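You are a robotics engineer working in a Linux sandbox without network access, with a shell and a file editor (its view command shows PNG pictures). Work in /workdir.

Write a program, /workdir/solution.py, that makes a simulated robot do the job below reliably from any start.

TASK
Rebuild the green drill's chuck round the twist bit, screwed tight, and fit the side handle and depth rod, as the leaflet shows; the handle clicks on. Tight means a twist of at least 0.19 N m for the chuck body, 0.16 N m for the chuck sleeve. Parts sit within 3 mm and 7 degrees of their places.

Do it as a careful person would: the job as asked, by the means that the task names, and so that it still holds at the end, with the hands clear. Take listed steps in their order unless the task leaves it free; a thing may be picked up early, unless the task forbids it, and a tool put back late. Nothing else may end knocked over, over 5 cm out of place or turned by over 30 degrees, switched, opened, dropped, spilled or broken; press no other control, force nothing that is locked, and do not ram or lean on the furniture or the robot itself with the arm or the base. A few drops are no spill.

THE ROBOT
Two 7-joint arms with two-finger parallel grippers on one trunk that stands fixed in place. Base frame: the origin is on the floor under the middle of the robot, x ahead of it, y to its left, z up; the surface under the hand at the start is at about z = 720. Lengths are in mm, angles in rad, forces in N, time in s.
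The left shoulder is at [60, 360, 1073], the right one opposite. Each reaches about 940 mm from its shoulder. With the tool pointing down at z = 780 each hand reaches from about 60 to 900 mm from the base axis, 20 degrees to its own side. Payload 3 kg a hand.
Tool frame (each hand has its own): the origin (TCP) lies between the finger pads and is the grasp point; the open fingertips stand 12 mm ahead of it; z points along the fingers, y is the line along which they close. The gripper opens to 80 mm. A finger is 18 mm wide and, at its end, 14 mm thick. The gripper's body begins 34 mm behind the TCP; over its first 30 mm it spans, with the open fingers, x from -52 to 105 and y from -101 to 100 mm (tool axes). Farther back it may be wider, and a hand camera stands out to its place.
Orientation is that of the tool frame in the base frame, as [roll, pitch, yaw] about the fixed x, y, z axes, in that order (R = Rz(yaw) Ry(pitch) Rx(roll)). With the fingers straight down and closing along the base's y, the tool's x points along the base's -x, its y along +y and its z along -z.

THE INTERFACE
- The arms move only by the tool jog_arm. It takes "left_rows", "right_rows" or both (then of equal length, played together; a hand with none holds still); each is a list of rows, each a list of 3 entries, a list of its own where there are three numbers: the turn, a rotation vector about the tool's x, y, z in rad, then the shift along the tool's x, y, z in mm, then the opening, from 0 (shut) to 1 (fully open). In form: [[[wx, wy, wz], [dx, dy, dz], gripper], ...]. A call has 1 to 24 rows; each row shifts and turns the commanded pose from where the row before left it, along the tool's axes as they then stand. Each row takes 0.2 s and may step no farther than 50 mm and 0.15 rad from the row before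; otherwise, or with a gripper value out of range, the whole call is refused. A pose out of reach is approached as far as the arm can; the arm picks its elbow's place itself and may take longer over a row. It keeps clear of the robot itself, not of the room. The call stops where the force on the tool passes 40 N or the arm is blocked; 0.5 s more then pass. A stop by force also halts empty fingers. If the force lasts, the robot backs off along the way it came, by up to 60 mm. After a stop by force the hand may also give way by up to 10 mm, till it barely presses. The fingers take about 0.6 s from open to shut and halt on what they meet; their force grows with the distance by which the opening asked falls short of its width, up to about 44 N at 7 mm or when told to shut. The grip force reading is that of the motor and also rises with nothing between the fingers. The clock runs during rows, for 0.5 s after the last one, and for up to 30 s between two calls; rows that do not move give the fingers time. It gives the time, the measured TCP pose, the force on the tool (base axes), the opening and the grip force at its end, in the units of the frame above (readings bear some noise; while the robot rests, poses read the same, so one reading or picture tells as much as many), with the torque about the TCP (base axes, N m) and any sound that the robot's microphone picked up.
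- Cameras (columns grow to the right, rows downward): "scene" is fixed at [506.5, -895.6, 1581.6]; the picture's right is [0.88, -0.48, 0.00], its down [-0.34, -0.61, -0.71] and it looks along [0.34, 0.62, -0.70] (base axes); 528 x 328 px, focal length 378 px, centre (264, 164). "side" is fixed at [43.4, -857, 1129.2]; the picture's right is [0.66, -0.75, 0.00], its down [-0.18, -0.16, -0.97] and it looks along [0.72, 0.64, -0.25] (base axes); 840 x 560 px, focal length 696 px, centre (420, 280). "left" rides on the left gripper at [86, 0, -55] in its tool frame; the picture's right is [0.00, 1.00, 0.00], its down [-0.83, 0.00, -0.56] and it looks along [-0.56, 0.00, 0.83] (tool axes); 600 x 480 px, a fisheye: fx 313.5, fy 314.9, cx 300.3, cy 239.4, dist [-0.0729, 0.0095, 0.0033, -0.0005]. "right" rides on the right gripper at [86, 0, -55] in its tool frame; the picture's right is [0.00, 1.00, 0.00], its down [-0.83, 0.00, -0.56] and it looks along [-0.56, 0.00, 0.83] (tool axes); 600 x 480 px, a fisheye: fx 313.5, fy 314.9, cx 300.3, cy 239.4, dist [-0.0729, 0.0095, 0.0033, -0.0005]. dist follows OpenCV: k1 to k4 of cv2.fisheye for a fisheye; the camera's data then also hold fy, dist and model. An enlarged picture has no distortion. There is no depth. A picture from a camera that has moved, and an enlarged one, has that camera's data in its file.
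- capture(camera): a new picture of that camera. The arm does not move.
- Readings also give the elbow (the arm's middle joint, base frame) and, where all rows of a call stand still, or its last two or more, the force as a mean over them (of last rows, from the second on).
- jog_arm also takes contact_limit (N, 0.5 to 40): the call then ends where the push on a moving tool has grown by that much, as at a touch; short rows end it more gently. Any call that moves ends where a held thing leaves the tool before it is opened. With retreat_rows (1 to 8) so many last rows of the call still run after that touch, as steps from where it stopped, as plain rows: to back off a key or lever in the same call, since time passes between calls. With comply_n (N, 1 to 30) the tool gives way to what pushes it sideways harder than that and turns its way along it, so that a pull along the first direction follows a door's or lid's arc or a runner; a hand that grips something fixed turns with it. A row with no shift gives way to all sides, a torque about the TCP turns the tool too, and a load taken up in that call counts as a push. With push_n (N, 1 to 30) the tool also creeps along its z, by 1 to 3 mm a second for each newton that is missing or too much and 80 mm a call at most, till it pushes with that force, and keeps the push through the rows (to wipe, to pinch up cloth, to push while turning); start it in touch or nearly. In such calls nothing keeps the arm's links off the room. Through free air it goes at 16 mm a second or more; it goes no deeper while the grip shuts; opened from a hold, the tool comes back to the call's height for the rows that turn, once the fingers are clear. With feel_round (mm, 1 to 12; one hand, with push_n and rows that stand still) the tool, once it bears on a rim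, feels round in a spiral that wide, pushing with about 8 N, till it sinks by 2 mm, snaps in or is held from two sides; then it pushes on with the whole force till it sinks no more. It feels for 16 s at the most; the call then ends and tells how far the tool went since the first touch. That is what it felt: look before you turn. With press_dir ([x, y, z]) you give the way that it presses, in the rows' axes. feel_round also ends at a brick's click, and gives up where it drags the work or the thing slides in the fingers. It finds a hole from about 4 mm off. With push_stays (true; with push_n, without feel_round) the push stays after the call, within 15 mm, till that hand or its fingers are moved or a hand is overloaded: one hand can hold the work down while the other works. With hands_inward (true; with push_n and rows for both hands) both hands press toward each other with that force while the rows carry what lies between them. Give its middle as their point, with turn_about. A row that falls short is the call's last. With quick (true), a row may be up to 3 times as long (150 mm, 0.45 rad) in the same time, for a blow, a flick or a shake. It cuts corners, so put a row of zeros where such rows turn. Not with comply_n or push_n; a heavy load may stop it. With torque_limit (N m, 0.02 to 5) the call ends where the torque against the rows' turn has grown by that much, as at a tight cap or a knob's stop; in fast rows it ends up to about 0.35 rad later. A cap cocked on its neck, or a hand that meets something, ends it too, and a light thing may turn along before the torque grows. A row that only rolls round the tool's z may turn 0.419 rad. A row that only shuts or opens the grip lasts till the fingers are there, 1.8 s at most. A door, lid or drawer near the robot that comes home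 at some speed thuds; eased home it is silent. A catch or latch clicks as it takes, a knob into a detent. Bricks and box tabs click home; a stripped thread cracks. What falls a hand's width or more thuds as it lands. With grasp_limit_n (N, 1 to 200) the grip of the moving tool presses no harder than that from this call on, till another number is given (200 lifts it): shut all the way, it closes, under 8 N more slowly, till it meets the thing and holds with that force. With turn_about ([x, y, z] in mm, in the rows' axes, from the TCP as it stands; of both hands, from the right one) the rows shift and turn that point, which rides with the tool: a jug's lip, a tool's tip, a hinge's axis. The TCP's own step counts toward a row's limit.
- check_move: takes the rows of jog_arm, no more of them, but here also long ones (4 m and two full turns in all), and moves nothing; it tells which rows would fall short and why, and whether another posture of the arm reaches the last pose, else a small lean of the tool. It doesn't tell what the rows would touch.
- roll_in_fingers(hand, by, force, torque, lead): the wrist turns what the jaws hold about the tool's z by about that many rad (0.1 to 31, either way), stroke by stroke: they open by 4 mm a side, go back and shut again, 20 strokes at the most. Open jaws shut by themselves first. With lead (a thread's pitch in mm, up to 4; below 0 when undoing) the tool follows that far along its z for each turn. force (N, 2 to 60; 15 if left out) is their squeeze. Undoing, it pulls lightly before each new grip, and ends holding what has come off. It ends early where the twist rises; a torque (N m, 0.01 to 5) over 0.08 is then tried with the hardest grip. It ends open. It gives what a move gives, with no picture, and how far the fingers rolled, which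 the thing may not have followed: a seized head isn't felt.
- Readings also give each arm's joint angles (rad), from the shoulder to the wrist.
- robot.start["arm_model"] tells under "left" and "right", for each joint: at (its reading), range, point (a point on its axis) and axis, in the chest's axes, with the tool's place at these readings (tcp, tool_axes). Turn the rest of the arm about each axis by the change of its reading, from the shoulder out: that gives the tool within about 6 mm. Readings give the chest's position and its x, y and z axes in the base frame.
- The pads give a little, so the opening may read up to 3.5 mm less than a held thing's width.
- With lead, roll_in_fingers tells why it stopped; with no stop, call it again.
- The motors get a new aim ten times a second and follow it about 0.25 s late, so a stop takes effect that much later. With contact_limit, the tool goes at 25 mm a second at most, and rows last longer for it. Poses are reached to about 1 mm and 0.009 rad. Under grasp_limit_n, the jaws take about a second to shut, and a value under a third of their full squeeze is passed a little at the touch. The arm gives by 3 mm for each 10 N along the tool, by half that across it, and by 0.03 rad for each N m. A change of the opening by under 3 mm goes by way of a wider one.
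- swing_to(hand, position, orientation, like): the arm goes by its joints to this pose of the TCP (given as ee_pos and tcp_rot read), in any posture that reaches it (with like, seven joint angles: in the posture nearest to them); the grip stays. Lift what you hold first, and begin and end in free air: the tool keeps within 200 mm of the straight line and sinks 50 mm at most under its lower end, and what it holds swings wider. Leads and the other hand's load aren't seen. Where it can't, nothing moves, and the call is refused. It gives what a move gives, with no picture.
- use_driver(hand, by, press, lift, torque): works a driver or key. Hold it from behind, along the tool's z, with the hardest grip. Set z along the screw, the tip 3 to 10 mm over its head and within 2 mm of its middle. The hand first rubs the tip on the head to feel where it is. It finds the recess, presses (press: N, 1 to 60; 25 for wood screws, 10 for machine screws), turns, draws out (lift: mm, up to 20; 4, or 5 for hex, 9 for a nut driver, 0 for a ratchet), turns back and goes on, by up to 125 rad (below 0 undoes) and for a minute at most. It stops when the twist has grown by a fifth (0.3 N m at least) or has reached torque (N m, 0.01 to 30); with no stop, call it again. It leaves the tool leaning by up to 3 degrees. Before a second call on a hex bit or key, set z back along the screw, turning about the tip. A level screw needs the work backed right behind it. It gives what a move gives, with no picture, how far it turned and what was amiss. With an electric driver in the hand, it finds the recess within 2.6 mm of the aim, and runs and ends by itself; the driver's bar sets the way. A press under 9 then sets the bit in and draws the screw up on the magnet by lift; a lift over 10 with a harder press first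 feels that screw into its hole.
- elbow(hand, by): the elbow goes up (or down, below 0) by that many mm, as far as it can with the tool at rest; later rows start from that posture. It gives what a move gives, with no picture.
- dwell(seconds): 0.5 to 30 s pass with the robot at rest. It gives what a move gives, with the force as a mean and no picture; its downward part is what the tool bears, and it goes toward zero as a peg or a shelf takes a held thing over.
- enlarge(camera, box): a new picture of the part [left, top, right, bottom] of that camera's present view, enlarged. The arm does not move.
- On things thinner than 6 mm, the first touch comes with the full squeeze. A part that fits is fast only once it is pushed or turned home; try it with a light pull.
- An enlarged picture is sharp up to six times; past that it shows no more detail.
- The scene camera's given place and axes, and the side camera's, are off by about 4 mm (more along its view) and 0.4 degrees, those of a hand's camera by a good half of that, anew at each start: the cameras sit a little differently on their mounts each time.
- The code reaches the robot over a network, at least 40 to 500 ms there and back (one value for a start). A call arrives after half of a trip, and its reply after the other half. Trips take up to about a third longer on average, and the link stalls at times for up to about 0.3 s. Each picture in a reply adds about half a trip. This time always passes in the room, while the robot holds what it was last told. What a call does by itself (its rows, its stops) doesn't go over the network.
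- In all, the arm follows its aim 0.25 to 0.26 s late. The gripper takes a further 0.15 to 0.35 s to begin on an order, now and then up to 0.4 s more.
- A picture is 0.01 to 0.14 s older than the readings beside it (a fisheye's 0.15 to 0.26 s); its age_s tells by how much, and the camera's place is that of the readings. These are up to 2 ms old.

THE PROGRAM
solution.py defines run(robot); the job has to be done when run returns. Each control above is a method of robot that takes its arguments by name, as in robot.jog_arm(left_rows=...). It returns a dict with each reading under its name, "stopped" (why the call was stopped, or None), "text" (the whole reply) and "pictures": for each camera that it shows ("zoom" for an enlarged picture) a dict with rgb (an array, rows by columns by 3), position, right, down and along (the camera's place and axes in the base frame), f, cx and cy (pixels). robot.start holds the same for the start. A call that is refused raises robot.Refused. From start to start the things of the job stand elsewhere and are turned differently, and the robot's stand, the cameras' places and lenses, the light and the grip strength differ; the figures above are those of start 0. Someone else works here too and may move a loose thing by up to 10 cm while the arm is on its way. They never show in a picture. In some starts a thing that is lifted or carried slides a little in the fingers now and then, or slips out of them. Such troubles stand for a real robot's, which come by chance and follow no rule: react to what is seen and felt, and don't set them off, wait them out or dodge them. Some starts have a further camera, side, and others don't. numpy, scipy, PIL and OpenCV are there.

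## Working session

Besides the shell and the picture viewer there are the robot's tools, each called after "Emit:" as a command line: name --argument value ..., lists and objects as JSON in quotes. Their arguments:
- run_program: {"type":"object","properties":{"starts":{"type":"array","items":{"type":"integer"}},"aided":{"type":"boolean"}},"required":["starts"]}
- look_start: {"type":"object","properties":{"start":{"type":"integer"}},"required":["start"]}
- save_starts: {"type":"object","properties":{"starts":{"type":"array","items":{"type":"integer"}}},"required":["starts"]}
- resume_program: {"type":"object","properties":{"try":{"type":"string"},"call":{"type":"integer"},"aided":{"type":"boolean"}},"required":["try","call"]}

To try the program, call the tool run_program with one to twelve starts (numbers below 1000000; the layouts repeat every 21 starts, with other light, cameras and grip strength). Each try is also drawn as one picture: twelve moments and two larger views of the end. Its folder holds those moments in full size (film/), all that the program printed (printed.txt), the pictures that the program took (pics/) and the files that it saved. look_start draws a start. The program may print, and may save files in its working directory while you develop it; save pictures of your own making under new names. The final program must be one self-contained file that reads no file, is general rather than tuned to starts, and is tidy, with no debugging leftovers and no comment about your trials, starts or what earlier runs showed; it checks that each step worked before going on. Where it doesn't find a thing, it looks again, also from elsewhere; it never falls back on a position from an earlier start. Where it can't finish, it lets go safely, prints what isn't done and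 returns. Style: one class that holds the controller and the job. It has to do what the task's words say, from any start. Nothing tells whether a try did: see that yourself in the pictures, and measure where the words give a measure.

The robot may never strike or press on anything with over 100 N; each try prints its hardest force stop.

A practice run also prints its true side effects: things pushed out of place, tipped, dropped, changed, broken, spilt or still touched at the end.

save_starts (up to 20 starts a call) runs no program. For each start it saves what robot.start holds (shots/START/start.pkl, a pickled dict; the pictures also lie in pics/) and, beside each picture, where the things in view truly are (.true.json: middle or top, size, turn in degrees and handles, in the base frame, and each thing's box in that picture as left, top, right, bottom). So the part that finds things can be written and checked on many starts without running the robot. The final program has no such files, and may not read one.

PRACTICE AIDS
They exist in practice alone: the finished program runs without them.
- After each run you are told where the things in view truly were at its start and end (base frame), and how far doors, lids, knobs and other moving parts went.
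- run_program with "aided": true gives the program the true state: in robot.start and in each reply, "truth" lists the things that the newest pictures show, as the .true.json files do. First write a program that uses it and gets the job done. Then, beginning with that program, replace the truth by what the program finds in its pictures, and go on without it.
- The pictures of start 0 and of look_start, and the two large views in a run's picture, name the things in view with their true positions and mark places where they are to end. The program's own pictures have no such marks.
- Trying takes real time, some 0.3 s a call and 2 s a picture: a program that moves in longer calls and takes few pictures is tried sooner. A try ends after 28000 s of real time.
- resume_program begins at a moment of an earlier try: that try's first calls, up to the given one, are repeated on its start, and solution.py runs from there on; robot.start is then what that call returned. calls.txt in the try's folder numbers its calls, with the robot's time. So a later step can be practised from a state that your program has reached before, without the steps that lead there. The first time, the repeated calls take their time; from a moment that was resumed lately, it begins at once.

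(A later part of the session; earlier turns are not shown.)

```bash
cd /workdir && sed -n 1,420p b.py
```

```text
# ---------------------------------------------------------------- the robot at work

MOUNT = pose((85.5, 0, -55), [[0, -0.8268, -0.5624], [1, 0, 0], [0, -0.5624, 0.8268]])
OTHER = {'right': 'left', 'left': 'right'}
HOME = {hand: tool_at((480, -380 * side, 1030)) for hand, side in SIDE.items()}
LOOKOUTS = [('right', tool_at((540, -330, 1060))), ('left', tool_at((540, 220, 1060))),
            ('right', tool_at((830, -290, 1020), 95 * DEG)), ('right', tool_at((580, -100, 1040))),
            ('left', tool_at((760, 190, 1020), -70 * DEG)), ('right', tool_at((660, -480, 1000))),
            ('left', tool_at((600, 330, 1000)))]
DETOURS = [(0, 0, 45), (0, 0, 130), (0, 0, 240), (-60, 0, 0), (-150, 0, 0), (-70, 0, 70), (-150, 0, 130), (-150, 0, 270)]


class Job:
    """Drives both arms through the job. A step that goes wrong raises RuntimeError and is tried again."""

    def __init__(self, robot):
        self.robot = robot
        self.state = dict(robot.start)
        self.at_rest = False
        self.opening = dict.fromkeys(SIDE, 80.0)
        self.mount = dict.fromkeys(SIDE, MOUNT)
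        self.parts = new_parts()
        self.handle, self.body, *self.jaws, self.bit, self.sleeve, self.rod = self.parts
        self.held = self.drill = self.rack = None
        self.heard = ''
        self.bulk, self.fixtures = [], np.zeros((1, 3))

    # ------------------------------------------------------------ moving

    def call(self, control, **arguments):
        """Calls a control and keeps its readings; notices when the held part is lost."""
        reply = getattr(self.robot, control)(**arguments)
        self.state.update(reply)
        self.heard += reply.get('heard') or ''
        self.at_rest = control in ('dwell', 'capture', 'enlarge')
        held = self.held
        if held and ('left the tool' in (reply.get('stopped') or '') or self.width(held.hand) < held.grip.width / 2):
            self.lose(held.part, self.tool(held.hand) @ held.hold, 'slipped out of the fingers')
        return reply

    def lose(self, part, P, how):
        """Notes that a part is no longer at the pose P, and ends the step."""
        part.last_seen, part.pose, part.depth = apply(P, part.skin.mean(0)), None, 0
        self.held = None
        raise RuntimeError(f'the {part.name} {how}')

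    def tool(self, hand):
        return pose(self.state[hand + '_ee_pos'], Rot.from_euler('xyz', self.state[hand + '_tcp_rot']).as_matrix())

    def width(self, hand):
        return self.state[hand + '_width']

    def jog(self, hand, steps, **options):
        """Moves by steps in the tool's own frame. Returns why it stopped, if a stop was asked for."""
        rows = [[Rot.from_matrix(D[:3, :3]).as_rotvec().tolist(), D[:3, 3].tolist(), self.opening[hand] / 80]
                for D in steps]
        for i in range(0, len(rows), 24):
            stopped = self.call('jog_arm', **{hand + '_rows': rows[i:i + 24]}, **options)['stopped']
            if stopped and not options:
                raise RuntimeError(f'the {hand} hand met something')
            if stopped:
                return stopped
        return None

    def play(self, hand, poses, **options):
        return self.jog(hand, [inv(A) @ B for A, B in zip([self.tool(hand), *poses], poses)], **options)

    def go(self, hand, goal, step=10.0, **options):
        return self.play(hand, line(hand, self.tool(hand), goal, step, 0.06), **options)

    def lift(self, hand, by):
        self.go(hand, self.within_reach(hand, raised(self.tool(hand), by)), 8)

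    def settle(self, hand, goal, within=0.6):
        """Goes to a near pose, and corrects what the joints' friction leaves over."""
        for _ in range(4):
            T = self.tool(hand)
            far, askew = gap(T, goal)
            if np.linalg.norm((T - goal)[:2, 3]) < within and far < 2 and askew < 0.5 * DEG:
                break
            self.go(hand, shifted(goal, 0.4 * (T - goal)[:3, 3]) if far < 2.5 else goal)

    def grip(self, hand, width, squeeze=200):
        self.opening[hand] = min(width, 80.0)
        self.jog(hand, [pose()], grasp_limit_n=squeeze)
        return self.width(hand)

    def press(self, hand, force, **options):
        self.jog(hand, [pose()] * 4, push_n=force, press_dir=(-self.tool(hand)[2, :3]).tolist(), **options)

    def obstacles(self, but=None):
        standing = [part for part in self.parts if part.pose is not None and part is not but]
        return np.vstack([self.fixtures, *[apply(part.pose, part.skin) for part in standing]])

    def postures(self, hand, poses):
        return postures(self.robot.start['arm_model'][hand], self.state['chest position'], hand, poses)

    def within_reach(self, hand, T):
        """The tool pose T, leaned away from the shoulder if the arm would not reach it otherwise."""
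        out = (T[:3, 3] - self.robot.start['arm_model'][hand]['point'][0]) * (1, 1, 0)
        axis = np.cross(out, UP) / np.linalg.norm(out)
        poses = [turned(T, T[:3, 3], a * DEG * axis) for a in (0, 3, 6, 10, 15)]
        return poses[np.argmax(self.postures(hand, poses)[0] > 0.1)]

    def clearance(self, hand, poses, width, points):
        """The room round the arm and its load at each tool pose (-1: out of reach), and the joints' spare."""
        spare, joints = self.postures(hand, poses)
        rooms, boxes, tree = np.full(len(poses), -1.0), hand_boxes(width), cKDTree(points[::3])
        for i in np.flatnonzero(spare >= 0):
            arm = np.vstack([np.linspace(joints[i, 4], end, 6) for end in (apply(poses[i], (0, 0, -207)), joints[i, 3])])
            rooms[i] = min(room(poses[i], boxes, points), max(0, tree.query(arm, distance_upper_bound=90)[0].min() - 62))
            if self.held and self.held.hand == hand:
                rooms[i] = min(rooms[i], room(poses[i] @ self.held.hold, self.held.part.boxes, points))
        return rooms, spare

    def travel(self, hand, goal, alone=True):
        """Goes to a pose by a route that keeps clear of everything; the other hand makes way first."""
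        if alone:
            self.park(OTHER[hand])
        ends, points = [self.tool(hand), goal], self.obstacles()
        width = self.width(hand) if self.held and self.held.hand == hand else self.opening[hand]
        nodes = ends + [self.within_reach(hand, shifted(T, by)) for T in ends for by in DETOURS]
        rooms = self.clearance(hand, nodes, width, points)[0]
        nodes = ends + [T for T, free in zip(nodes[2:], rooms[2:]) if free >= LEAST_ROOM]

        def length(A, B):
            d = split(hand, B) - split(hand, A)
            return 50 + max(np.linalg.norm(d[:3]), 300 * np.linalg.norm(d[3:]))

        def cost(A, B):
            poses = line(hand, A, B, 14, 0.1)
            free = self.clearance(hand, poses, width, points)[0]
            wanted = [min(20, *(r + 0.15 * gap(T, end)[0] for r, end in zip(rooms, ends))) for T in poses]
            if free.min() < min(1, rooms[0]):
                return np.inf
            return 30 * np.maximum(wanted - free - 1, 0).sum()

        route = cheapest_route(nodes, length, cost)
        if route is None:
            raise RuntimeError(f'the {hand} hand has no free way')
        self.play(hand, [T for A, B in zip([ends[0], *route], route) for T in line(hand, A, B, 47, 0.14, eased=True)])
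        far, askew = gap(self.tool(hand), goal)
        if far > 10 or askew > 4 * DEG:
            raise RuntimeError(f'the {hand} hand fell short of its aim')

    def park(self, hand):
        """Takes a hand home and lets its elbow come back to the middle."""
        if gap(self.tool(hand), HOME[hand])[0] > 15:
            self.travel(hand, HOME[hand], alone=False)
            if abs(self.state[hand + '_joint angles'][2]) > 0.3:
                self.call('swing_to', hand=hand, position=HOME[hand][:3, 3].tolist(), orientation=[np.pi, 0, np.pi],
                          like=[0, -0.2, 0, 2.4, 0, 0.9, 0])

    # ------------------------------------------------------------ seeing

    def picture(self, hand, control, **arguments):
        if not self.at_rest:
            self.call('dwell', seconds=0.5)
        T = self.tool(hand)
        picture = self.call(control, camera=hand, **arguments)['pictures']['zoom' if arguments else hand]
        return view_of(picture, T @ self.mount[hand], [apply(T, s) for s in finger_solids(self.width(hand))])

    def zoom(self, hand, X, margin=6.0):
        """Enlarged views of the points X: one, or one of each end if they spread far."""
        lens = view_of(self.robot.start['pictures'][hand], self.tool(hand) @ self.mount[hand])
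        uv = project(lens, X)
        along = uv[:, np.ptp(uv, axis=0).argmax()]
        along = along - along.min()
        groups = [uv] if along.max() < 220 else [uv[along < 0.42 * along.max()], uv[along > 0.58 * along.max()]]
        views = []
        for uv in groups:
            half = np.ptp(uv, axis=0).max() / 2 + margin * lens.f[0] / np.linalg.norm(X.mean(0) - lens.camera[:3, 3])
            half = np.clip(half, 45, 200)
            middle = np.clip((uv.min(0) + uv.max(0)) / 2, half, np.array(lens.log.shape[1::-1]) - half)
            views.append(self.picture(hand, 'enlarge', box=[int(v) for v in (*(middle - half), *(middle + half))]))
        return views

    def calibrate(self, hand):
        """Finds how the hand's camera sits on its mount from the edges of the fingers."""
        for width in (56, 48, 64):
            fingers = [finger_edges(self.grip(hand, width), side) for side in (-1, 1)]
            T, form = self.tool(hand), shape(marks=fingers)
            views = [view for E in fingers for view in self.zoom(hand, apply(T, E[:, :3]))]
            for view in views:
                view.hiders = []
            guess = search(views, form, [T], 0.7, *(views[0].camera[:3, :3] * (5, 5, 10)).T)
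            seen, share = fit(views, form, guess, [4] * 3 + [0.003] * 3, T, (1.5, 1, 0.6, 0.4, 0.3, 0.2, 0.2))
            if share > 0.55:
                self.mount[hand] = inv(seen) @ views[0].camera
                return
            self.go(hand, shifted(T, (-20, 0, 0)))
        raise RuntimeError(f"the {hand} hand's camera does not show its fingers")

    def measure(self, hand, form, P, span, yaws=(0,), height=0.3):
        """The pose of a thing that stands within span of the pose P, and how well it is borne out."""
        X = apply(P, skin(form.solids, 5) if form.solids else form.points)
        views = self.zoom(hand, X[X[:, 2] > P[2, 3] + form.floor], span + 2)
        P = search_level(views, form, P, max(0.45, span / 11), span, yaws)
        return fit(views, form, P, (3, 3, height, 0, 0, 0.1 if len(yaws) > 1 else 0))

    def side_views(self, X, landmark, P):
        """The free hand's views of the points X over the drill, set right by a landmark at the pose P."""
        hand = OTHER[self.held.hand]
        self.opening[hand] = 80.0
        self.travel(hand, tool_at(self.drill[:3, 3] + (0, -270 * SIDE[hand], 110), SIDE[hand] * 90 * DEG, 25 * DEG), False)
        views = self.zoom(hand, apply(P, landmark.points))
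        across = views[0].camera[:3, 0]
        seen = search(views, landmark, [P], 0.6, 4 * across, 4 * UP)
        seen, share = fit(views, landmark, seen, (3, 0.03, 3, 0, 0, 0), upright(P[:3, 3], yaw_of(views[0].camera)))
        views = self.zoom(hand, X, 20)
        for view in views:
            view.camera = shifted(view.camera, (P - seen)[:3, 3] * (share > 0.5))
        return views

    def check_hold(self, *landmark):
        """Measures how the held part sits in the fingers; with a landmark, from the side as well."""
        held = self.held
        T, form = self.tool(held.hand), held.part.form
        X = apply(T @ held.hold, held.part.skin)
        views = (self.side_views(X, *landmark) if landmark else []) + self.zoom(held.hand, X)
        down = T[:3, 1] * T[2, 1] - UP
        down /= np.linalg.norm(down)
        pads = pose(apply(T, (0, 0, PAD)), np.c_[np.cross(T[:3, 1], down), T[:3, 1], down])
        grain = max(0.5, form.step / 2)
        notch = 3 * grain / np.linalg.norm(X - pads[:3, 3], axis=1).max()
        fits = []
        for slide, span, turn in ((0, 1.5, 0), (6, 9, 6 * DEG), (6, 9, 24 * DEG)):
            turns = notch * np.arange(-round(turn / notch), round(turn / notch) + 1)
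            starts = [shifted(turned(T @ held.hold, pads[:3, 3], a * T[:3, 1]), slide * down) for a in turns]
            P = search(views, form, starts, grain, (0.5 + 0.15 * span) * pads[:3, 0], span * down)
            P, share = fit(views, form, P, (0.5, 0.4, 3, 0.03, 0.04, 0.03), pads)
            fits.append((share - 0.05 * len(fits), inv(T) @ P))
            if share > 0.75:
                break
        share, hold = max(fits, key=lambda entry: entry[0])
        if share > 0.45:
            held.hold = hold

    def spot(self, hand, parts, view=None):
        """Looks for loose parts from where the hand is."""
        view = view or self.picture(hand, 'capture')
        for part in parts:
            bulk = self.bulk + [apply(p.pose, s) for p in self.parts if p.pose is not None for s in p.form.solids]
            starts = [upright(yaw=a * DEG) @ rest for rest in part.rests
                      for a in ([0] if part.round and abs(rest[2, 2]) > 0.99 else range(0, 360, 10))]
            tried = []
            for _, place, P in patches(view, part.form, starts, bulk):
                if len(tried) == 3 or part.pose is not None:
                    break
                if all(np.linalg.norm(place - other) > 25 for other in tried):
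                    tried.append(place)
                    P, share = self.measure(hand, part.form, P, 13, range(-8, 9, 2) if len(starts) > 3 else [0])
                    if share > 0.6:
                        part.pose = P

    def locate(self, part):
        """Looks for a part from one lookout after another, the nearest to where it was last seen first."""
        lookouts = LOOKOUTS[2:] + LOOKOUTS[:2]
        if part.last_seen is not None:
            hand = 'right' if part.last_seen[1] < 0 else 'left'
            lookouts = [(hand, tool_at((max(part.last_seen[0] - 120, 500), part.last_seen[1], 930))), *LOOKOUTS]
        for hand, T in lookouts:
            self.opening[hand] = 0.0
            if self.clearance(hand, [T], 0, self.obstacles())[0][0] > 15:
                self.travel(hand, T)
                self.spot(hand, [part])
            if part.pose is not None:
                return
        raise RuntimeError(f'the {part.name} is nowhere to be seen')

    def find_fixtures(self, views):
        """Finds the drill by its green, the rack by the rod's red stop, and the leaflet behind them."""
        near = strongest(views, TABLE + 50, (-1, 1, 0), 25)
        drill = search_level(views, DRILL, upright((*near[:2], TABLE + NOSE_HEIGHT)), 5, 90, range(0, 360, 5))
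        drill, drill_share = fit(views, DRILL, drill, (5, 5, 0, 0, 0, 0.1), reaches=(5, 4, 3, 2))
        near = strongest(views[1:], TABLE + RACK_HEIGHT + 7, (1, -1, 0), 4)
        starts = [upright(near - 7 * UP, a * DEG) @ pose((-60, -25, 0)) for a in range(0, 360, 3)]
        rack = search(views[1:], RACK, starts, 2.5, (7, 0, 0), (0, 7, 0))
        rack, rack_share = fit(views[1:], RACK, rack, (3, 3, 0, 0, 0, 0.05), reaches=(3, 2, 2))
        if drill_share < 0.62 or rack_share < 0.65:
            return False
        scene = self.robot.start['pictures']['scene']
        scene = [view_of(scene, pose(scene['position'], np.transpose([scene[k] for k in ('right', 'down', 'along')])))]
        starts = [drill @ upright((200, 170, -NOSE_HEIGHT), a * DEG) for a in range(-24, 25, 4)]
        leaflet = search(scene, LEAFLET, starts, 9, 350 * drill[:3, 0], 110 * drill[:3, 1])
        leaflet = fit(scene, LEAFLET, leaflet, (10, 10, 3, 0, 0, 0.1), reaches=(20, 12, 12))[0]
        self.drill, self.rack = drill, rack
        self.bulk = [apply(drill, s) for s in DRILL_BULK] + [apply(rack, BURR), apply(leaflet, LEAFLET_BULK)]
        boards = [apply(drill, PLATE) - 3 * UP, apply(rack, RACK_BULK) - 3 * UP]
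        self.fixtures = np.vstack([skin(self.bulk[:-1] + boards, 6), skin(self.bulk[-1:], 12) - 12 * leaflet[:3, 1]])
        return True

    def look_closely(self, hand, name, form, P, height):
        """The exact pose of a fixture, from that height over it."""
        self.opening[hand] = 80.0
        for yaw in (0, 60, -45):
            self.travel(hand, self.within_reach(hand, tool_at(P[:3, 3] + height * UP, SIDE[hand] * yaw * DEG)))
            seen, share = self.measure(hand, form, P, 6, (0, -1, 1), height=0.5)
            if share > 0.55:
                return seen
        raise RuntimeError(f'the {name} is not to be seen from near')

    def survey(self):
        """Finds everything on the table."""
        for hand in SIDE:
            self.calibrate(hand)
        for aside in ((0, 0, 0), (40, 70, -10), (-30, -70, 0)):
            views = []
            for hand, T in LOOKOUTS[:2]:
                self.opening[hand] = 0.0
                self.play(hand, line(hand, self.tool(hand), shifted(T, aside), 47, 0.14, eased=True))
                views.append(self.picture(hand, 'capture'))
            if self.find_fixtures(views):
                break
        else:
            raise RuntimeError('the drill and the rack are not to be seen')
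        racked = list(zip([*self.jaws, self.bit, self.rod], HOLES))
        for part, hole in racked:
            part.pose, part.depth = self.rack @ pose(hole), -hole[2]
        for (hand, _), view in zip(LOOKOUTS, views):
            self.spot(hand, [part for part in self.parts if part.pose is None], view)
        for part in self.parts:
            if part.pose is None:
                self.locate(part)
        self.rack = self.look_closely('left', 'rack', RACK, self.rack, 115)
        for part, hole in racked:
            part.pose = self.rack @ pose(hole)
        self.drill = self.look_closely('right', "drill's spindle", NOSE, self.drill, 50)

    # ------------------------------------------------------------ taking and carrying

    def ways(self, part, places, margin, rises, choice, hands=SIDE):
        """The grips out of choice that are within reach and have room on a part at each of the places."""
        points, found = self.obstacles(part), []
        for hand, grip in product(hands, choice):
            options = [(i, P @ spin) for (i, P), spin in product(enumerate(places), part.spins)
                       if (P @ spin @ grip.pose)[2, 2] < -0.5]
            if options:
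                poses = [raised(P @ grip.pose, by) for _, P in options for by in rises]
                rooms, spare = np.reshape(self.clearance(hand, poses, grip.width + margin, points), (2, len(options), -1)).min(2)
                for (i, P), T, free, slack in zip(options, poses[::len(rises)], rooms, spare):
                    if free >= LEAST_ROOM and slack > 0.02:
                        cost = 3 / free + 0.05 / slack + 0.05 * abs(wrist_yaw(hand, T)) + T[2, 2] + 1
                        found.append(Record(hand=hand, grip=grip, key=(hand, id(grip)), index=i, place=P, cost=cost))
        return found

    def free_places(self, part):
        """Poses in which a part can be set down in front of the drill, where both hands reach it."""
        tree = cKDTree(self.obstacles(part)[:, :2])
        spots = apply(self.drill, list(product(range(-300, 150, 25), (-130, -155, -180), [0]))) * (1, 1, 0)
        merit = np.minimum(tree.query(spots[:, :2])[0], 0.5 * np.ptp(part.skin, axis=0).max() + 70) - 0.2 * abs(spots[:, 1])
        spot = spots[merit.argmax()]
        places = []
        for rest in part.rests:
            rest = shifted(rest, apply(rest, part.skin).mean(0) * (-1, -1, 0))
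            places += [upright(spot, a * DEG) @ rest for a in ([0] if part.round and abs(rest[2, 2]) > 0.99 else range(0, 360, 30))]
        return [P for P in places if tree.query(apply(P, part.skin)[:, :2])[0].min() > 12
                and apply(inv(self.drill) @ P, part.skin)[:, 1].min() > -235]

    def plan(self, part, goal):
        """The next grip on a part, and where that grip takes it: to the goal, or to the table on the way there."""
        picks = self.ways(part, [part.pose], 22, (0, *self.rises(part)), part.grips)
        ends = self.ways(part, [goal], 10, (0, 13), [grip for grip in part.grips if grip.final])
        stops = None
        for leg in range(4):
            best = {way.key: way for way in sorted(ends, key=lambda way: -way.cost)}
            pairs = [(pick, best[pick.key]) for pick in picks if pick.key in best]
            if pairs:
                return *min(pairs, key=lambda pair: pair[0].cost + pair[1].cost), leg == 0
            stops = stops or self.ways(part, self.free_places(part), 22, (0, 45), part.grips)
            onward = {}
            for way in stops:
                if way.key in best:
                    onward[way.index] = min(onward.get(way.index, np.inf), way.cost + best[way.key].cost)
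            ends = [Record(**{**vars(way), 'cost': way.cost + onward[way.index]}) for way in stops if way.index in onward]
        raise RuntimeError(f'the {part.name} cannot be gripped where it lies')

    @staticmethod
    def rises(part):
        """How far over its grip a hand halts for a last look at a part, and how far it then lifts the part."""
        return (14, part.depth + 14) if part.depth else (32, 45)

    def pick(self, part, way, end, last_leg):
        """Grips a part and lifts it."""
        hand, grip, (rise, lift) = way.hand, way.grip, self.rises(part)
        self.opening[hand] = min(grip.width + 22, 80.0)
        self.travel(hand, raised(way.place @ grip.pose, rise))
        form = sunk(part.form, part.depth)
        yaws = [0] if part.round and abs(part.pose[2, 2]) > 0.9 or part.depth else (0, -3, 3, -6, 6)
        P, share = self.measure(hand, form, way.place, 4 if part.depth else 7, yaws)
        if share < 0.5:
            self.lose(part, part.pose, 'is not where it was')
        part.pose = way.place if part.depth else P
        T = part.pose @ grip.pose
        self.settle(hand, raised(T, rise))
        self.go(hand, T, 5, contact_limit=5)
        if gap(self.tool(hand), T)[0] > 3 or not -4.5 < self.grip(hand, 0) - grip.width < 2:
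            raise RuntimeError(f'the fingers missed the {part.name}')
        hold = pose((inv(self.tool(hand)) @ T)[:3, 3] * (1, 0, 1)) @ inv(grip.pose)
        self.held = Record(hand=hand, part=part, grip=grip, hold=hold, place=end.place, last_leg=last_leg)
        step, part.pose, part.depth = 4 if part.depth else 10, None, 0
        self.go(hand, raised(self.tool(hand), lift), step)

    def hover(self, rise, *landmark):
        """Carries the held part to that height over its place and checks how it sits in the fingers."""
        held = self.held
        self.travel(held.hand, self.within_reach(held.hand, raised(held.place, rise) @ inv(held.hold)))
        self.check_hold(*landmark)
        return held.hand, held.place @ inv(held.hold)

    def let_go(self, margin, rise):
        """Opens the fingers and takes the hand up; the part stays at its place."""
        held, self.held = self.held, None
        held.part.pose = held.place
        self.grip(held.hand, held.grip.width + margin)
        self.lift(held.hand, rise)

    def set_down(self):
```

```bash
cd /workdir && sed -n '421,$p' b.py; cat dev.py solution.py
```

```text
        """Stands the held part on the table."""
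        hand, T = self.hover(45)
        self.go(hand, raised(T, 6), 5, contact_limit=4)
        self.go(hand, raised(T, -4), 0.8, contact_limit=2)
        off = (self.tool(hand) - T)[:3, 3]
        if off[2] > 4.5:
            raise RuntimeError(f'something lies where the {self.held.part.name} was to stand')
        self.held.place = shifted(self.held.place, off * (1, 1, 0))
        self.let_go(22, 32)

    def fetch(self, part, goal, rise, *landmark):
        """Brings a part to that height over its goal. Returns the hand and the tool's pose at the goal."""
        for _ in range(6):
            if not self.held:
                if part.pose is None:
                    self.locate(part)
                self.pick(part, *self.plan(part, goal))
            if self.held.last_leg:
                return self.hover(rise, *landmark)
            self.set_down()
        raise RuntimeError(f'the {part.name} does not come into the right grip')

    # ------------------------------------------------------------ joining

    def insert(self, hand, T, depth, wide, short=3.0):
        """Lowers the held part by depth into its seat at the tool pose T, feeling round where it meets a rim."""
        self.settle(hand, raised(T, depth + 4), 0.4)
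        self.go(hand, raised(T, -3), 2, contact_limit=3)
        for _ in range(3):
            before = self.tool(hand)[2, 3]
            if before < T[2, 3] + short:
                return
            self.press(hand, 8, feel_round=wide)
            if self.tool(hand)[2, 3] > before - 1.5:
                break
        if self.tool(hand)[2, 3] > T[2, 3] + short:
            raise RuntimeError(f'the {self.held.part.name} does not go in')

    def stroke(self, first, last):
        """The right wrist's yaws at the ends of a stroke, given in degrees from the line from shoulder to chuck."""
        out = self.drill[:2, 3] - self.robot.start['arm_model']['right']['point'][0][:2]
        return np.arctan2(out[1], out[0]) + first * DEG, np.arctan2(out[1], out[0]) + last * DEG

    def turn(self, hand, grip, by, step, pitch=0.0, **options):
        """Turns the hand round the axis of the part that it would hold with that grip, following a thread."""
        rows = int(abs(by) / step) + 1
        onward = upright(pitch * by / rows / 2 / np.pi * UP, by / rows)
        return self.jog(hand, [inv(grip.pose) @ onward @ grip.pose] * rows, **options)

    def tighten(self, hand, grip, axis, last, torque):
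        """Turns on in ever smaller steps. Tells whether the twist has come up to torque."""
        self.grip(hand, 0)
        twists = [0.0]
        while len(twists) < 30 and wrist_yaw(hand, self.tool(hand)) > last:
            turn = np.clip((torque - twists[-1]) / 2.5, 0.015, 0.06)
            self.jog(hand, [inv(grip.pose) @ upright(yaw=-turn) @ grip.pose, pose(), pose()])
            lever = (self.tool(hand)[:3, 3] - axis) / 1000
            twists.append(abs(self.state[hand + '_moment'][2] + np.cross(lever, self.state[hand + '_ft_force'])[2]))
            if min(twists[-2:]) > torque or min(twists[-8:]) > 0.8 * torque:
                return True
            if len(twists) > 6 and max(twists[-3:]) < 0.25 * torque:
                break
        return False

    def screw(self, part, seat, pitch, stroke, step, torque):
        """Screws a part that stands on its thread down to the height seat, stroke by stroke, and tightens it."""
        hand, grip, axis = 'right', part.grips[0], part.pose[:3, 3].copy()
        first, last = stroke
        self.opening[hand] = grip.width + 18
        self.travel(hand, self.within_reach(hand, upright(axis + 30 * UP, first) @ grip.pose))
        self.go(hand, upright(axis, first) @ grip.pose, 5, contact_limit=5)
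        for _ in range(int(1.6 * (axis[2] - seat) / pitch * 2 * np.pi / (first - last)) + 4):
            self.settle(hand, upright(axis, first) @ grip.pose, 0.8)
            self.grip(hand, 0, 26)
            stopped = self.turn(hand, grip, last - first, step, pitch, torque_limit=0.5 * torque)
            axis[2] = max(seat, axis[2] - (first - wrist_yaw(hand, self.tool(hand))) * pitch / 2 / np.pi)
            part.pose = upright(axis)
            if stopped and self.tighten(hand, grip, axis, last - 5 * DEG, torque):
                self.grip(hand, grip.width + 18)
                self.lift(hand, 35)
                part.pose = upright((*axis[:2], seat))
                return
            self.grip(hand, grip.width + 12)
            self.turn(hand, grip, first - wrist_yaw(hand, self.tool(hand)), step)
        raise RuntimeError(f'the {part.name} does not come tight')

    def sits(self, hand, part, depth=0):
        """Tells whether pictures show a part in its seat, neither higher nor lower, and notes how it is turned."""
        P, form = part.pose, sunk(part.form, depth)
        X = apply(P, part.skin[part.skin[:, 2] > form.floor])
        starts = [P @ upright(yaw=a * DEG) for a in ([0] if part.round else range(-3, 4))]
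        for _ in range(3):
            views = self.zoom(hand, X, 8)
            seen = search(views, form, starts, 0.5, 1.5 * views[0].camera[:3, 0], 7 * UP)
            about = upright(P[:3, 3], yaw_of(views[0].camera))
            seen, share = fit(views, form, seen, (1, 0.03, 3, 0.005, 0.005, 0.02), about)
            if share > 0.45 and abs(seen[2, 3] - P[2, 3]) < 2.5:
                part.pose = upright(P[:3, 3], yaw_of(seen))
                return True
            self.lift(hand, 15)
        return False

    def leave(self, margin, rise, depth=0):
        """Lets go of the held part, which is that deep in its seat, and checks that it stays there."""
        hand, part = self.held.hand, self.held.part
        self.let_go(margin, rise)
        if not self.sits(hand, part, depth):
            self.lose(part, part.pose, 'does not stay in its place')

    # ------------------------------------------------------------ the steps

    def fit_handle(self, handle):
        hand, T = self.fetch(handle, self.drill @ pose((0, 0, -21.6)), 52)
        self.heard = ''
        self.insert(hand, T, 22, 3, short=10)
        self.press(hand, 15)
        if 'snap' not in self.heard:
            self.press(hand, 30)
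        if self.tool(hand)[2, 3] > T[2, 3] + 2.5:
            raise RuntimeError('the side handle does not click on')
        self.leave(20, 45)

    def set_body(self, body):
        hand, T = self.fetch(body, upright(self.drill[:3, 3] + 10.2 * UP), 22)
        self.insert(hand, T, 7, 3, short=3.5)
        self.leave(18, 30)

    def screw_body(self, body):
        self.screw(body, self.drill[2, 3] + 4.2, 1.27, self.stroke(185, -88), 0.3, 0.3)
        seen, share = self.measure('right', FACE, body.pose, 1.5, range(0, 120, 4), height=0.7)
        if share < 0.6:
            raise RuntimeError('the chuck body does not sit in its place')
        body.pose = seen

    def fit_jaw(self, jaw):
        number = [other is jaw for other in self.jaws].index(True)
        slot = self.body.pose @ upright(yaw=number * 120 * DEG) @ pose((SLOT, 0, BODY_TOP - SLOT_DEPTH))
        hand, T = self.fetch(jaw, raised(slot, 6), 36)
        self.insert(hand, raised(T, -3), 12, 2, short=5)
        self.held.place = slot
        self.leave(9, 25, SLOT_DEPTH)

    def fit_bit(self, bit):
        hand, T = self.fetch(bit, raised(self.body.pose, BODY_TOP - SLOT_DEPTH), 46, BODY, self.body.pose)
        self.insert(hand, T, 32, 3, short=5)
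        self.press(hand, 10)
        self.leave(16, 20, 33)

    def set_sleeve(self, sleeve):
        hand, T = self.fetch(sleeve, raised(self.body.pose, 16), 104)
        self.settle(hand, raised(T, 100), 1)
        self.go(hand, raised(T, 40), 5, contact_limit=5)
        self.insert(hand, T, 34, 3, short=4)
        self.leave(18, 30)

    def screw_sleeve(self, sleeve):
        self.screw(sleeve, self.body.pose[2, 3] + 11.5, 1.5, self.stroke(192, 117), 0.14, 0.26)
        if not self.sits('right', sleeve):
            raise RuntimeError('the chuck sleeve does not sit in its place')

    def fit_rod(self, rod):
        hand, T = self.fetch(rod, self.handle.pose @ pose((LUG, 0, RING_TOP - 30)), 45, SLEEVE, self.sleeve.pose)
        self.insert(hand, T, 30, 3, short=5)
        self.press(hand, 10)
        self.leave(16, 20, 29)

    def back_off(self):
        """Takes the hands up until they are clear of everything; an empty one opens first."""
        for hand in SIDE:
            for step in range(8):
                if self.clearance(hand, [self.tool(hand)], self.width(hand), self.obstacles())[0][0] > LEAST_ROOM + 2:
                    break
                if step == 0 and not self.held and self.width(hand) > 1:
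                    self.grip(hand, self.width(hand) + 10)
                self.go(hand, raised(self.tool(hand), 15), 5, contact_limit=15)

    def attempt(self, step, *arguments):
        """Does a step, with fresh tries after a trouble. Returns what went wrong last, if it stays undone."""
        trouble = None
        for _ in range(6):
            try:
                if trouble:
                    self.back_off()
                step(*arguments)
                return None
            except (RuntimeError, self.robot.Refused) as error:
                trouble = error
                print(f'Trouble: {trouble}.')
        return trouble

    def finish(self):
        for hand in SIDE:
            self.park(hand)

    def run(self):
        left = [(self.fit_handle, self.handle), (self.set_body, self.body), (self.screw_body, self.body),
                *[(self.fit_jaw, jaw) for jaw in self.jaws], (self.fit_bit, self.bit),
                (self.set_sleeve, self.sleeve), (self.screw_sleeve, self.sleeve), (self.fit_rod, self.rod)]
        trouble = self.attempt(self.survey)
        while left and not trouble:
            trouble = self.attempt(*left[0])
            left = left if trouble else left[1:]
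        self.attempt(self.finish)
        if trouble:
            print(f"Not fitted: {', '.join(dict.fromkeys(part.name for _, part in left))}; {trouble}.")
        else:
            print('The chuck is rebuilt and tight; the side handle and the depth rod are on.')


def run(robot):
    Job(robot).run()
"""dev harness: records replies, logs to log.txt, draws overlays"""
import pickle, os, time, sys, glob, traceback, shutil, builtins, numpy as np, cv2
import main
from main import *
np.set_printoptions(precision=2, suppress=True, linewidth=220)
LOG=None
def log(*a):
    if LOG: LOG.write(' '.join(str(x) for x in a)+'\n'); LOG.flush()
    else: builtins.print(*a)
def dec(r):
    for p in r.get('pictures',{}).values(): p['rgb']=cv2.imdecode(p['rgb'],1)
    return r
def load(run,n): return dec(pickle.load(open(f'/workdir/runs/{run}/rec/{n:04d}.pkl','rb'))[2])
def views(run): return pickle.load(open(f'/workdir/runs/{run}/views.pkl','rb'))
def view(run,n,V=None):
    d=(V or views(run))[n]; p=list(load(run,n)['pictures'].values())[0]
    return view_of(p,d['camera'],d['hiders']),d
def fmt(T): return f"{T[:3,3]} yaw{np.degrees(yaw_of(T)):.1f} tilt{np.degrees(np.arccos(np.clip(T[2,2],-1,1))):.1f}"
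class Rec:
    """records replies; replays the first `upto` calls of run `src` before going live"""
    def __init__(s, robot, src=None, upto=0, save=True):
        s._r=robot; s.n=0; s.src=src and f'/workdir/runs/{src}'; s.upto=upto; s.save=save; s.truth={}; s.cpu=time.process_time()
        s.Refused=robot.Refused if robot is not None else type('Refused',(Exception,),{})
        s.start=pickle.load(open(f'{s.src}/rec/start.pkl','rb')) if src else robot.start
        if save: os.makedirs('rec',exist_ok=True); pickle.dump(s.start,open('rec/start.pkl','wb'))
    def __getattr__(s,name):
        def f(**kw):
            s.n+=1; cpu=time.process_time()-s.cpu
            if s.n<=s.upto:
                fn=f'{s.src}/rec/{s.n:04d}.pkl'
                if not os.path.exists(fn): raise SystemExit('end of record')
                n0,k0,r=pickle.load(open(fn,'rb'))
                if n0!=name: raise SystemExit(f'replay differs at {s.n}: {n0} vs {name}')
                if s.save: os.link(fn,f'rec/{s.n:04d}.pkl')
                dec(r)
            else:
                try: r=getattr(s._r,name)(**kw)
                except s.Refused as e: log('REFUSED',name,e); s.n-=1; raise
                if s.save:
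                    c=dict(r); c['pictures']={k:{**p,'rgb':cv2.imencode('.png',p['rgb'])[1]} for k,p in r.get('pictures',{}).items()}
                    pickle.dump((name,kw,c),open(f'rec/{s.n:04d}.pkl','wb'))
            s.t=r.get('time',0)
            if name not in('enlarge','capture') and not (name=='dwell' and kw['seconds']<=.5):
                h=kw.get('hand') or ('left' if 'left_rows' in kw else 'right')
                o=' '.join(f"{k.replace('_rows','').replace('contact_limit','cl')}={len(v) if 'rows' in k else v}" for k,v in kw.items() if k not in('press_dir','like','orientation','position'))
                ex=[l for l in r['text'].split('\n') if not l.startswith(('time','left','right','chest','stops so far'))]
                ex=' | '.join(ex); ex=ex.replace(' (left hand)','').replace(' (right hand)','')
                if 'changed by as much' in ex: ex=ex[:ex.index('the force on the tool changed')]+'CONTACT'+(ex[ex.index('heard'):] if 'heard' in ex else '')
                fr=sys._getframe(1); st=[]
                while fr:
                    if fr.f_code.co_filename.endswith('main.py') and fr.f_code.co_name not in('call','jog','play','go','run','attempt'): st.append(fr.f_code.co_name)
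                    fr=fr.f_back
                log(f"#{s.n} t={r.get('time')} {'<'.join(st[:2])} {'' if name=='jog_arm' else name} {o} p={r.get(h+'_ee_pos')} F={r.get(h+'_ft_force')} Mz={r.get(h+'_moment')[2]} w={r.get(h+'_width')} {'cpu%.1f'%cpu if cpu>1.5 else ''} {ex[:330]}".replace(', ',' '))
            if r.get('truth'): s.last_truth=r['truth']
            s.cpu=time.process_time()
            return r
        return f
def overlay(view,form,T,text=''):
    im=(255*(np.clip(np.exp(view.log)-12,0,255)[:,:,::-1]/255.)**.7).astype(np.uint8).copy()
    for u,v in project(view,apply(T,seen_edges(view,form,T)[:,:3]))-.5:
        if abs(u)<3000 and abs(v)<3000: cv2.circle(im,(int(u*16),int(v*16)),20,(0,255,0),-1,cv2.LINE_AA,4)
    cv2.putText(im,text,(4,im.shape[0]-10),0,.7,(0,255,255),2)
    return im
NAMES={'HANDLE':'handle','BODY':'body','FACE':'body','SLEEVE':'sleeve','JAW':'jaw','BIT':'bit','ROD':'rod'}
def form_name(form):
    for k,v in vars(main).items():
        if v is form: return k
    for k in NAMES:
        v=getattr(main,k)
        if form.solids and v.solids and form.solids[0] is v.solids[0]: return k
    return 'X'
def true_of(rec,name,near):
    c=[t for t in getattr(rec,'last_truth',[]) if name in t['name']]
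    return min(c,key=lambda t:np.linalg.norm(near-t['centre'])) if c else None
def rig(rec,pics=True):
    fit0=main.fit
    def fit1(views,form,T,*a,**k):
        P,share=fit0(views,form,T,*a,**k); nm=form_name(form); who=sys._getframe(1).f_code.co_name
        if who=='measure': who=sys._getframe(2).f_code.co_name
        txt=''
        if nm in NAMES:
            full=getattr(main,'BODY' if nm=='FACE' else nm).points; c=apply(P,(full.min(0)+full.max(0))/2); t=true_of(rec,NAMES[nm],c)
            if t: txt=f"err{np.round(c-t['centre'],1)} true yaw{t['yaw']} tilt{t['tilt']} z{t['foot_top_z']}"
        log('  fit',rec.n,who,nm,fmt(P),f'share={share:.2f}',txt)
        if pics:
            os.makedirs('ov',exist_ok=True)
            for i,v in enumerate(views): cv2.imwrite(f'ov/{rec.n:04d}_{who}_{nm}{i}.jpg',overlay(v,form,P,f'{share:.2f}'))
        return P,share
    main.fit=fit1
    def say(*a): log('>>>',rec.n,*a); builtins.print(f'#{rec.n} t={rec.t}',*a)
    main.print=say
    pic0=Job.picture; rec.views={}
    def pic1(self,hand,*a,**k):
        v=pic0(self,hand,*a,**k); fr=sys._getframe(1); st=[]
        while fr: st.append(fr.f_code.co_name); fr=fr.f_back
        rec.views[rec.n]=dict(hand=hand,camera=v.camera,hiders=v.hiders,T=self.tool(hand),hold=self.held and self.held.hold,part=self.held and self.held.part.name,stack=st,truth=getattr(rec,'last_truth',None),width=self.width(hand))
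        if pics: pickle.dump(rec.views,open('views.pkl','wb'))
        return v
    Job.picture=pic1
    plan0=Job.plan
    def plan1(self,part,*a,**k):
        t0=time.process_time(); r=plan0(self,part,*a,**k); w,e=r[:2]
        log('  plan',part.name,w.hand,'grip',[g is w.grip for g in part.grips].index(True),'at',np.round(split(w.hand,w.place@w.grip.pose)/([1]*3+[DEG]*4)),'to',np.round(split(w.hand,e.place@w.grip.pose)/([1]*3+[DEG]*4)),r[2],f'{w.cost:.2f} {e.cost:.2f} cpu{time.process_time()-t0:.1f}')
        return r
    Job.plan=plan1
def go(robot,src=None,upto=0,job=None):
    global LOG
    LOG=open('log.txt','w'); shutil.copy('/workdir/main.py','main_used.py')
    rec=Rec(robot,src,upto); rig(rec)
    try: (job or Job)(rec).run()
    except Exception: log(traceback.format_exc()); builtins.print(traceback.format_exc()[-500:])
    log('END t',rec.t,'cpu',time.process_time())
if __name__=='__main__':
    rec=Rec(None,sys.argv[1],10**6,save=False); os.chdir('/workdir/tmp'); rig(rec); Job(rec).run()
import sys; sys.path.insert(0,'/workdir')
import dev
def run(robot):
    dev.go(robot)
```

```bash
cd /workdir && sed -n '/^BODY_TOP, SLOT/,/^# -* fitting shapes/p' a.py; cat p1.py; ls; ls runs; du -sh runs; df -h /workdir | tail -1
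```

```text
BODY_TOP, SLOT, SLOT_DEPTH = 33.0, 9.15, 15.0
SLOTS = [rectangle((4.86, -3.3), (13.44, 3.3), BODY_TOP, 7) @ np.kron(np.eye(3), upright(yaw=k * 120 * DEG)[:3, :3])
         for k in range(3)]
FACE = shape(marks=[circle(3.3, BODY_TOP, 20), circle(14.3, BODY_TOP, 36), *SLOTS])
BODY = shape([lathe((19.4, 1), (19.4, 8)), lathe((15.2, 8), (15.2, 32), (14.3, BODY_TOP))], [FACE.marks[:56]], step=2)

SLEEVE = shape([lathe((20.5, 0), (21.3, 1.5), (21.3, 21), (14.06, 36))],
               [circle(10.67, 36, 40), circle(14.06, 36, 40)], step=2)

JAW = shape([mirrored((3, 2, 0), (-3, 2, 0), (4, 3, 1.2), (-4, 3, 1.2), (4, 3, 16), (-4, 3, 16)),
             mirrored((4, 3, 16), (4, 3, 18.3), (-3.6, 3, 16), (-6, 0.8, 16), (-0.6, 3, 30.7), (-3.6, 3, 30.7),
                      (-6, 0.8, 30.7), (-1.25, 2.3, 32), (-2.5, 2.3, 32), (-4.9, 0.6, 32))], step=0.6)

BIT = shape([lathe((2.6, 0), (2.87, 0.5), (2.87, 91), (0.3, 93))], step=1.2)
ROD = shape([lathe((2.6, 0), (2.96, 0.5), (2.96, 124.5), (2.6, 125)), lathe((7.5, 30), (7.5, 42))], step=1.2)

# The rack's frame lies in the middle of its top, with x along the rows of holes.
RACK_HEIGHT = 34.4
RACK_BULK = block((-85, -45, -RACK_HEIGHT), (85, 45, 0))
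HOLES = [(-50, -25, -9.5), (0, -25, -9.5), (50, -25, -9.5), (0, 25, -28.5), (60, 25, -29.5)]
BURR = lathe((3, 0), (3, 32), at=(-60, 25))
RACK = shape([solid + hole for form, hole in zip((JAW, JAW, JAW, BIT, ROD), HOLES) for solid in form.solids],
             [rectangle(RACK_BULK[0], RACK_BULK[-1], 0, 24), rectangle(RACK_BULK[0], RACK_BULK[-1], -RACK_HEIGHT, 20, True),
              circle(4.5, 1, 10, (75, 0)), circle(4.5, 1, 10, (-75, 0))], step=4, floor=1)


def edges(form, eye, hiders=()):
    """The edges of a shape that are seen from eye: rows of point and direction."""
    look = form.points.mean(0) - eye
    look /= np.linalg.norm(look)
    right = np.cross(look, (0.31, 0.52, 0.79))
    right /= np.linalg.norm(right)
    plane = np.c_[right, np.cross(look, right)]

    def flat(X):
        return (X - eye) @ plane / np.maximum((X - eye) @ look, 1)[:, None]

    def outside(E, hull):
        return (flat(E[:, :3]) @ hull.equations[:, :2].T + hull.equations[:, 2]).max(1) > 1e-3

    hulls = [ConvexHull(flat(s)) for s in form.solids]
    found = [form.marks[((eye - form.marks[:, :3]) * form.marks[:, 6:]).sum(1) > 0, :6]]
    for solid, hull in zip(form.solids, hulls):
        corner = solid[hull.vertices]
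        side = np.roll(corner, -1, 0) - corner
        length = np.linalg.norm(side, axis=1)
        s = np.arange(form.step / 2, length.sum(), form.step)
        i = np.searchsorted(np.cumsum(length), s)
        along = side[i] / length[i, None]
        E = np.c_[corner[i] + along * (s - np.cumsum(length)[i] + length[i])[:, None], along]
        for other in hulls:
            if other is not hull:
                E = E[outside(E, other)]
        found.append(E[E[:, 2] > form.floor])
    E = np.vstack(found)
    for solid in hiders:
        E = E[outside(E, ConvexHull(flat(solid)))]
    return E


# ---------------------------------------------------------------- fitting shapes to pictures
# offline planner test on all layouts
import pickle,json,glob,time,sys
from dev import *
LEAF={0:(932,-462,-88),1:(974,-264,-97),2:(968,-440,-93),3:(888,-409,-90),4:(962,-430,-104),5:(968,-458,-79),6:(967,-513,-99),7:(961,-274,-96),8:(1005,-288,-92),9:(901,-393,-105),10:(864,-381,-100),11:(952,-420,-85),12:(1035,-435,-90),13:(900,-285,-100),14:(944,-317,-99),15:(884,-285,-85),16:(882,-368,-102),17:(998,-392,-89),18:(965,-390,-104),19:(959,-380,-75)}
def setup(n):
    st=pickle.load(open(f'shots/{n}/start.pkl','rb')); j=Job(Record(start=st))
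    tr={t['name']:t for t in json.load(open(f'shots/{n}/pics/000_scene.true.json'))['things']}
    off=100 if n in(1,7,8,9,15,17) else 50 if n in (4,13,19) else 0
    drill=j.drill=upright((780,-130+off,940),-90*DEG); rack=upright((800,130+off,754.5),-90*DEG); leaflet=upright((*LEAF[n][:2],720),LEAF[n][2]*DEG)
    j.bulk = [apply(drill, s) for s in DRILL_BULK] + [apply(rack, BURR), apply(leaflet, LEAFLET_BULK)]
    boards = [apply(drill, PLATE) - 3 * UP, apply(rack, RACK_BULK) - 3 * UP]
    j.fixtures = np.vstack([skin(j.bulk[:-1] + boards, 6), skin(j.bulk[-1:], 12) - 12 * leaflet[:3, 1]])
    for part, hole in zip([*j.jaws, j.bit, j.rod], HOLES): part.pose, part.depth = rack @ pose(hole), -hole[2]
    t=tr['side handle']; j.handle.pose=upright((*t['centre'][:2],720),t['yaw']*DEG)@pose((45.3,0,0))
    j.body.pose=upright((*tr['chuck body']['centre'][:2],720)); j.sleeve.pose=upright((*tr['chuck sleeve']['centre'][:2],720))
    def play(hand,poses,**o):
        T=poses[-1]; j.state[hand+'_ee_pos']=T[:3,3]; j.state[hand+'_tcp_rot']=Rot.from_matrix(T[:3,:3]).as_euler('xyz'); j.rows+=len(poses)
        r=j.clearance(hand,poses,j.width(hand),j.obstacles())[0]; j.minroom=min(j.minroom,r.min())
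        if r.min()<2: print('   low',hand,len(poses),r.argmin(),r.min(),split(hand,poses[r.argmin()]))
    j.play=play; j.rows=0; j.minroom=99
    for h in SIDE: play(h,[HOME[h]])
    return j
def sim(j,part,goal,rise,hands=None):
    txt=''
    for _ in range(4):
        w,e,last=j.plan(part,goal); h=w.hand
        a=split(h,w.place@w.grip.pose); b=split(h,e.place@w.grip.pose)
        j.minroom=99; j.opening[h]=min(80,w.grip.width+22); j.state[h+'_width']=j.opening[h]
        j.travel(h,raised(w.place@w.grip.pose,j.rises(part)[0])); d=part.depth; part.pose=None; part.depth=0
        j.held=Record(hand=h,part=part,grip=w.grip,hold=inv(w.grip.pose)); j.state[h+'_width']=w.grip.width
        j.play(h,[raised(w.place@w.grip.pose,d+6 if d else 45)]); j.travel(h,j.within_reach(h,raised(e.place@w.grip.pose,rise if last else 45)))
        j.held=None; part.pose=e.place; j.opening[h]=j.state[h+'_width']=min(80,w.grip.width+16); j.play(h,[j.within_reach(h,raised(e.place@w.grip.pose,25))])
        txt+=f" {h[0]}{[g is w.grip for g in part.grips].index(True)}({a[6]/DEG:.0f}>{b[6]/DEG:.0f} c{w.cost:.1f},{e.cost:.1f} r{j.minroom:.0f})"
        if last: return txt
if __name__=='__main__':
  for n in map(int,sys.argv[1:]):
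    j=setup(n); D=j.drill; B=upright(D[:3,3]+3.85*UP,n*17*DEG); t0=time.time(); out=[]
    goals=[(D@pose((0,0,-22)),52,None),(raised(B,6),22,j.stroke(185,-88)),*[(B@upright(yaw=k*120*DEG)@pose((SLOT,0,24)),36,None) for k in range(3)],(raised(B,18),46,None),(raised(B,16),104,j.stroke(192,117)),(D@pose((LUG,0,-22+RING_TOP-30)),45,None)]
    for part,(g,r,hs) in zip(j.parts,goals):
        try: out.append(part.name.split()[1]+sim(j,part,g,r,hs))
        except RuntimeError as e: out.append('FAIL '+str(e)); j.held=None; [j.play(h,[HOME[h]]) for h in SIDE]
        part.pose=B if part is j.body else raised(g,-6) if 'jaw' in part.name else g
    print(n,f'{time.time()-t0:.0f}s rows{j.rows}',' | '.join(out),flush=True)
__pycache__
a.py
b.py
ba1.py
base.py
build.sh
core.py
dev.py
ed.py
ef.py
exp.py
f1.py
f2.py
f3.py
g1.py
g2.py
g3.py
g4.py
ik.py
j1.py
j2.py
job.py
l1.py
lib.py
main.py
mont.py
old
p1.py
p2.py
pics
pl.sh
q4.py
r1.py
runs
s1.py
s2.py
s3.py
shots
solution.py
start0
steps.py
t1.py
t2.py
t3.py
tmp
tr.py
002_start0
003_start1
004_start1
005_start18
006_start18
007_start3
008_start3
009_start14
010_start0
011_start0
012_start0
012_start21
013_start22
013_start23
013_start25
013_start26
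013_start27
013_start28
013_start29
013_start33
013_start34
013_start35
013_start38
013_start40
014_start0
014_start1
014_start13
014_start3
015_start0
015_start1
015_start13
015_start2
015_start5
015_start7
016_start1
016_start10
016_start11
016_start12
016_start15
016_start20
016_start22
016_start3
016_start43
016_start6
016_start8
016_start9
017_start4
1.6G	runs
/dev/vda        252G  3.2G   78G   4% /
```

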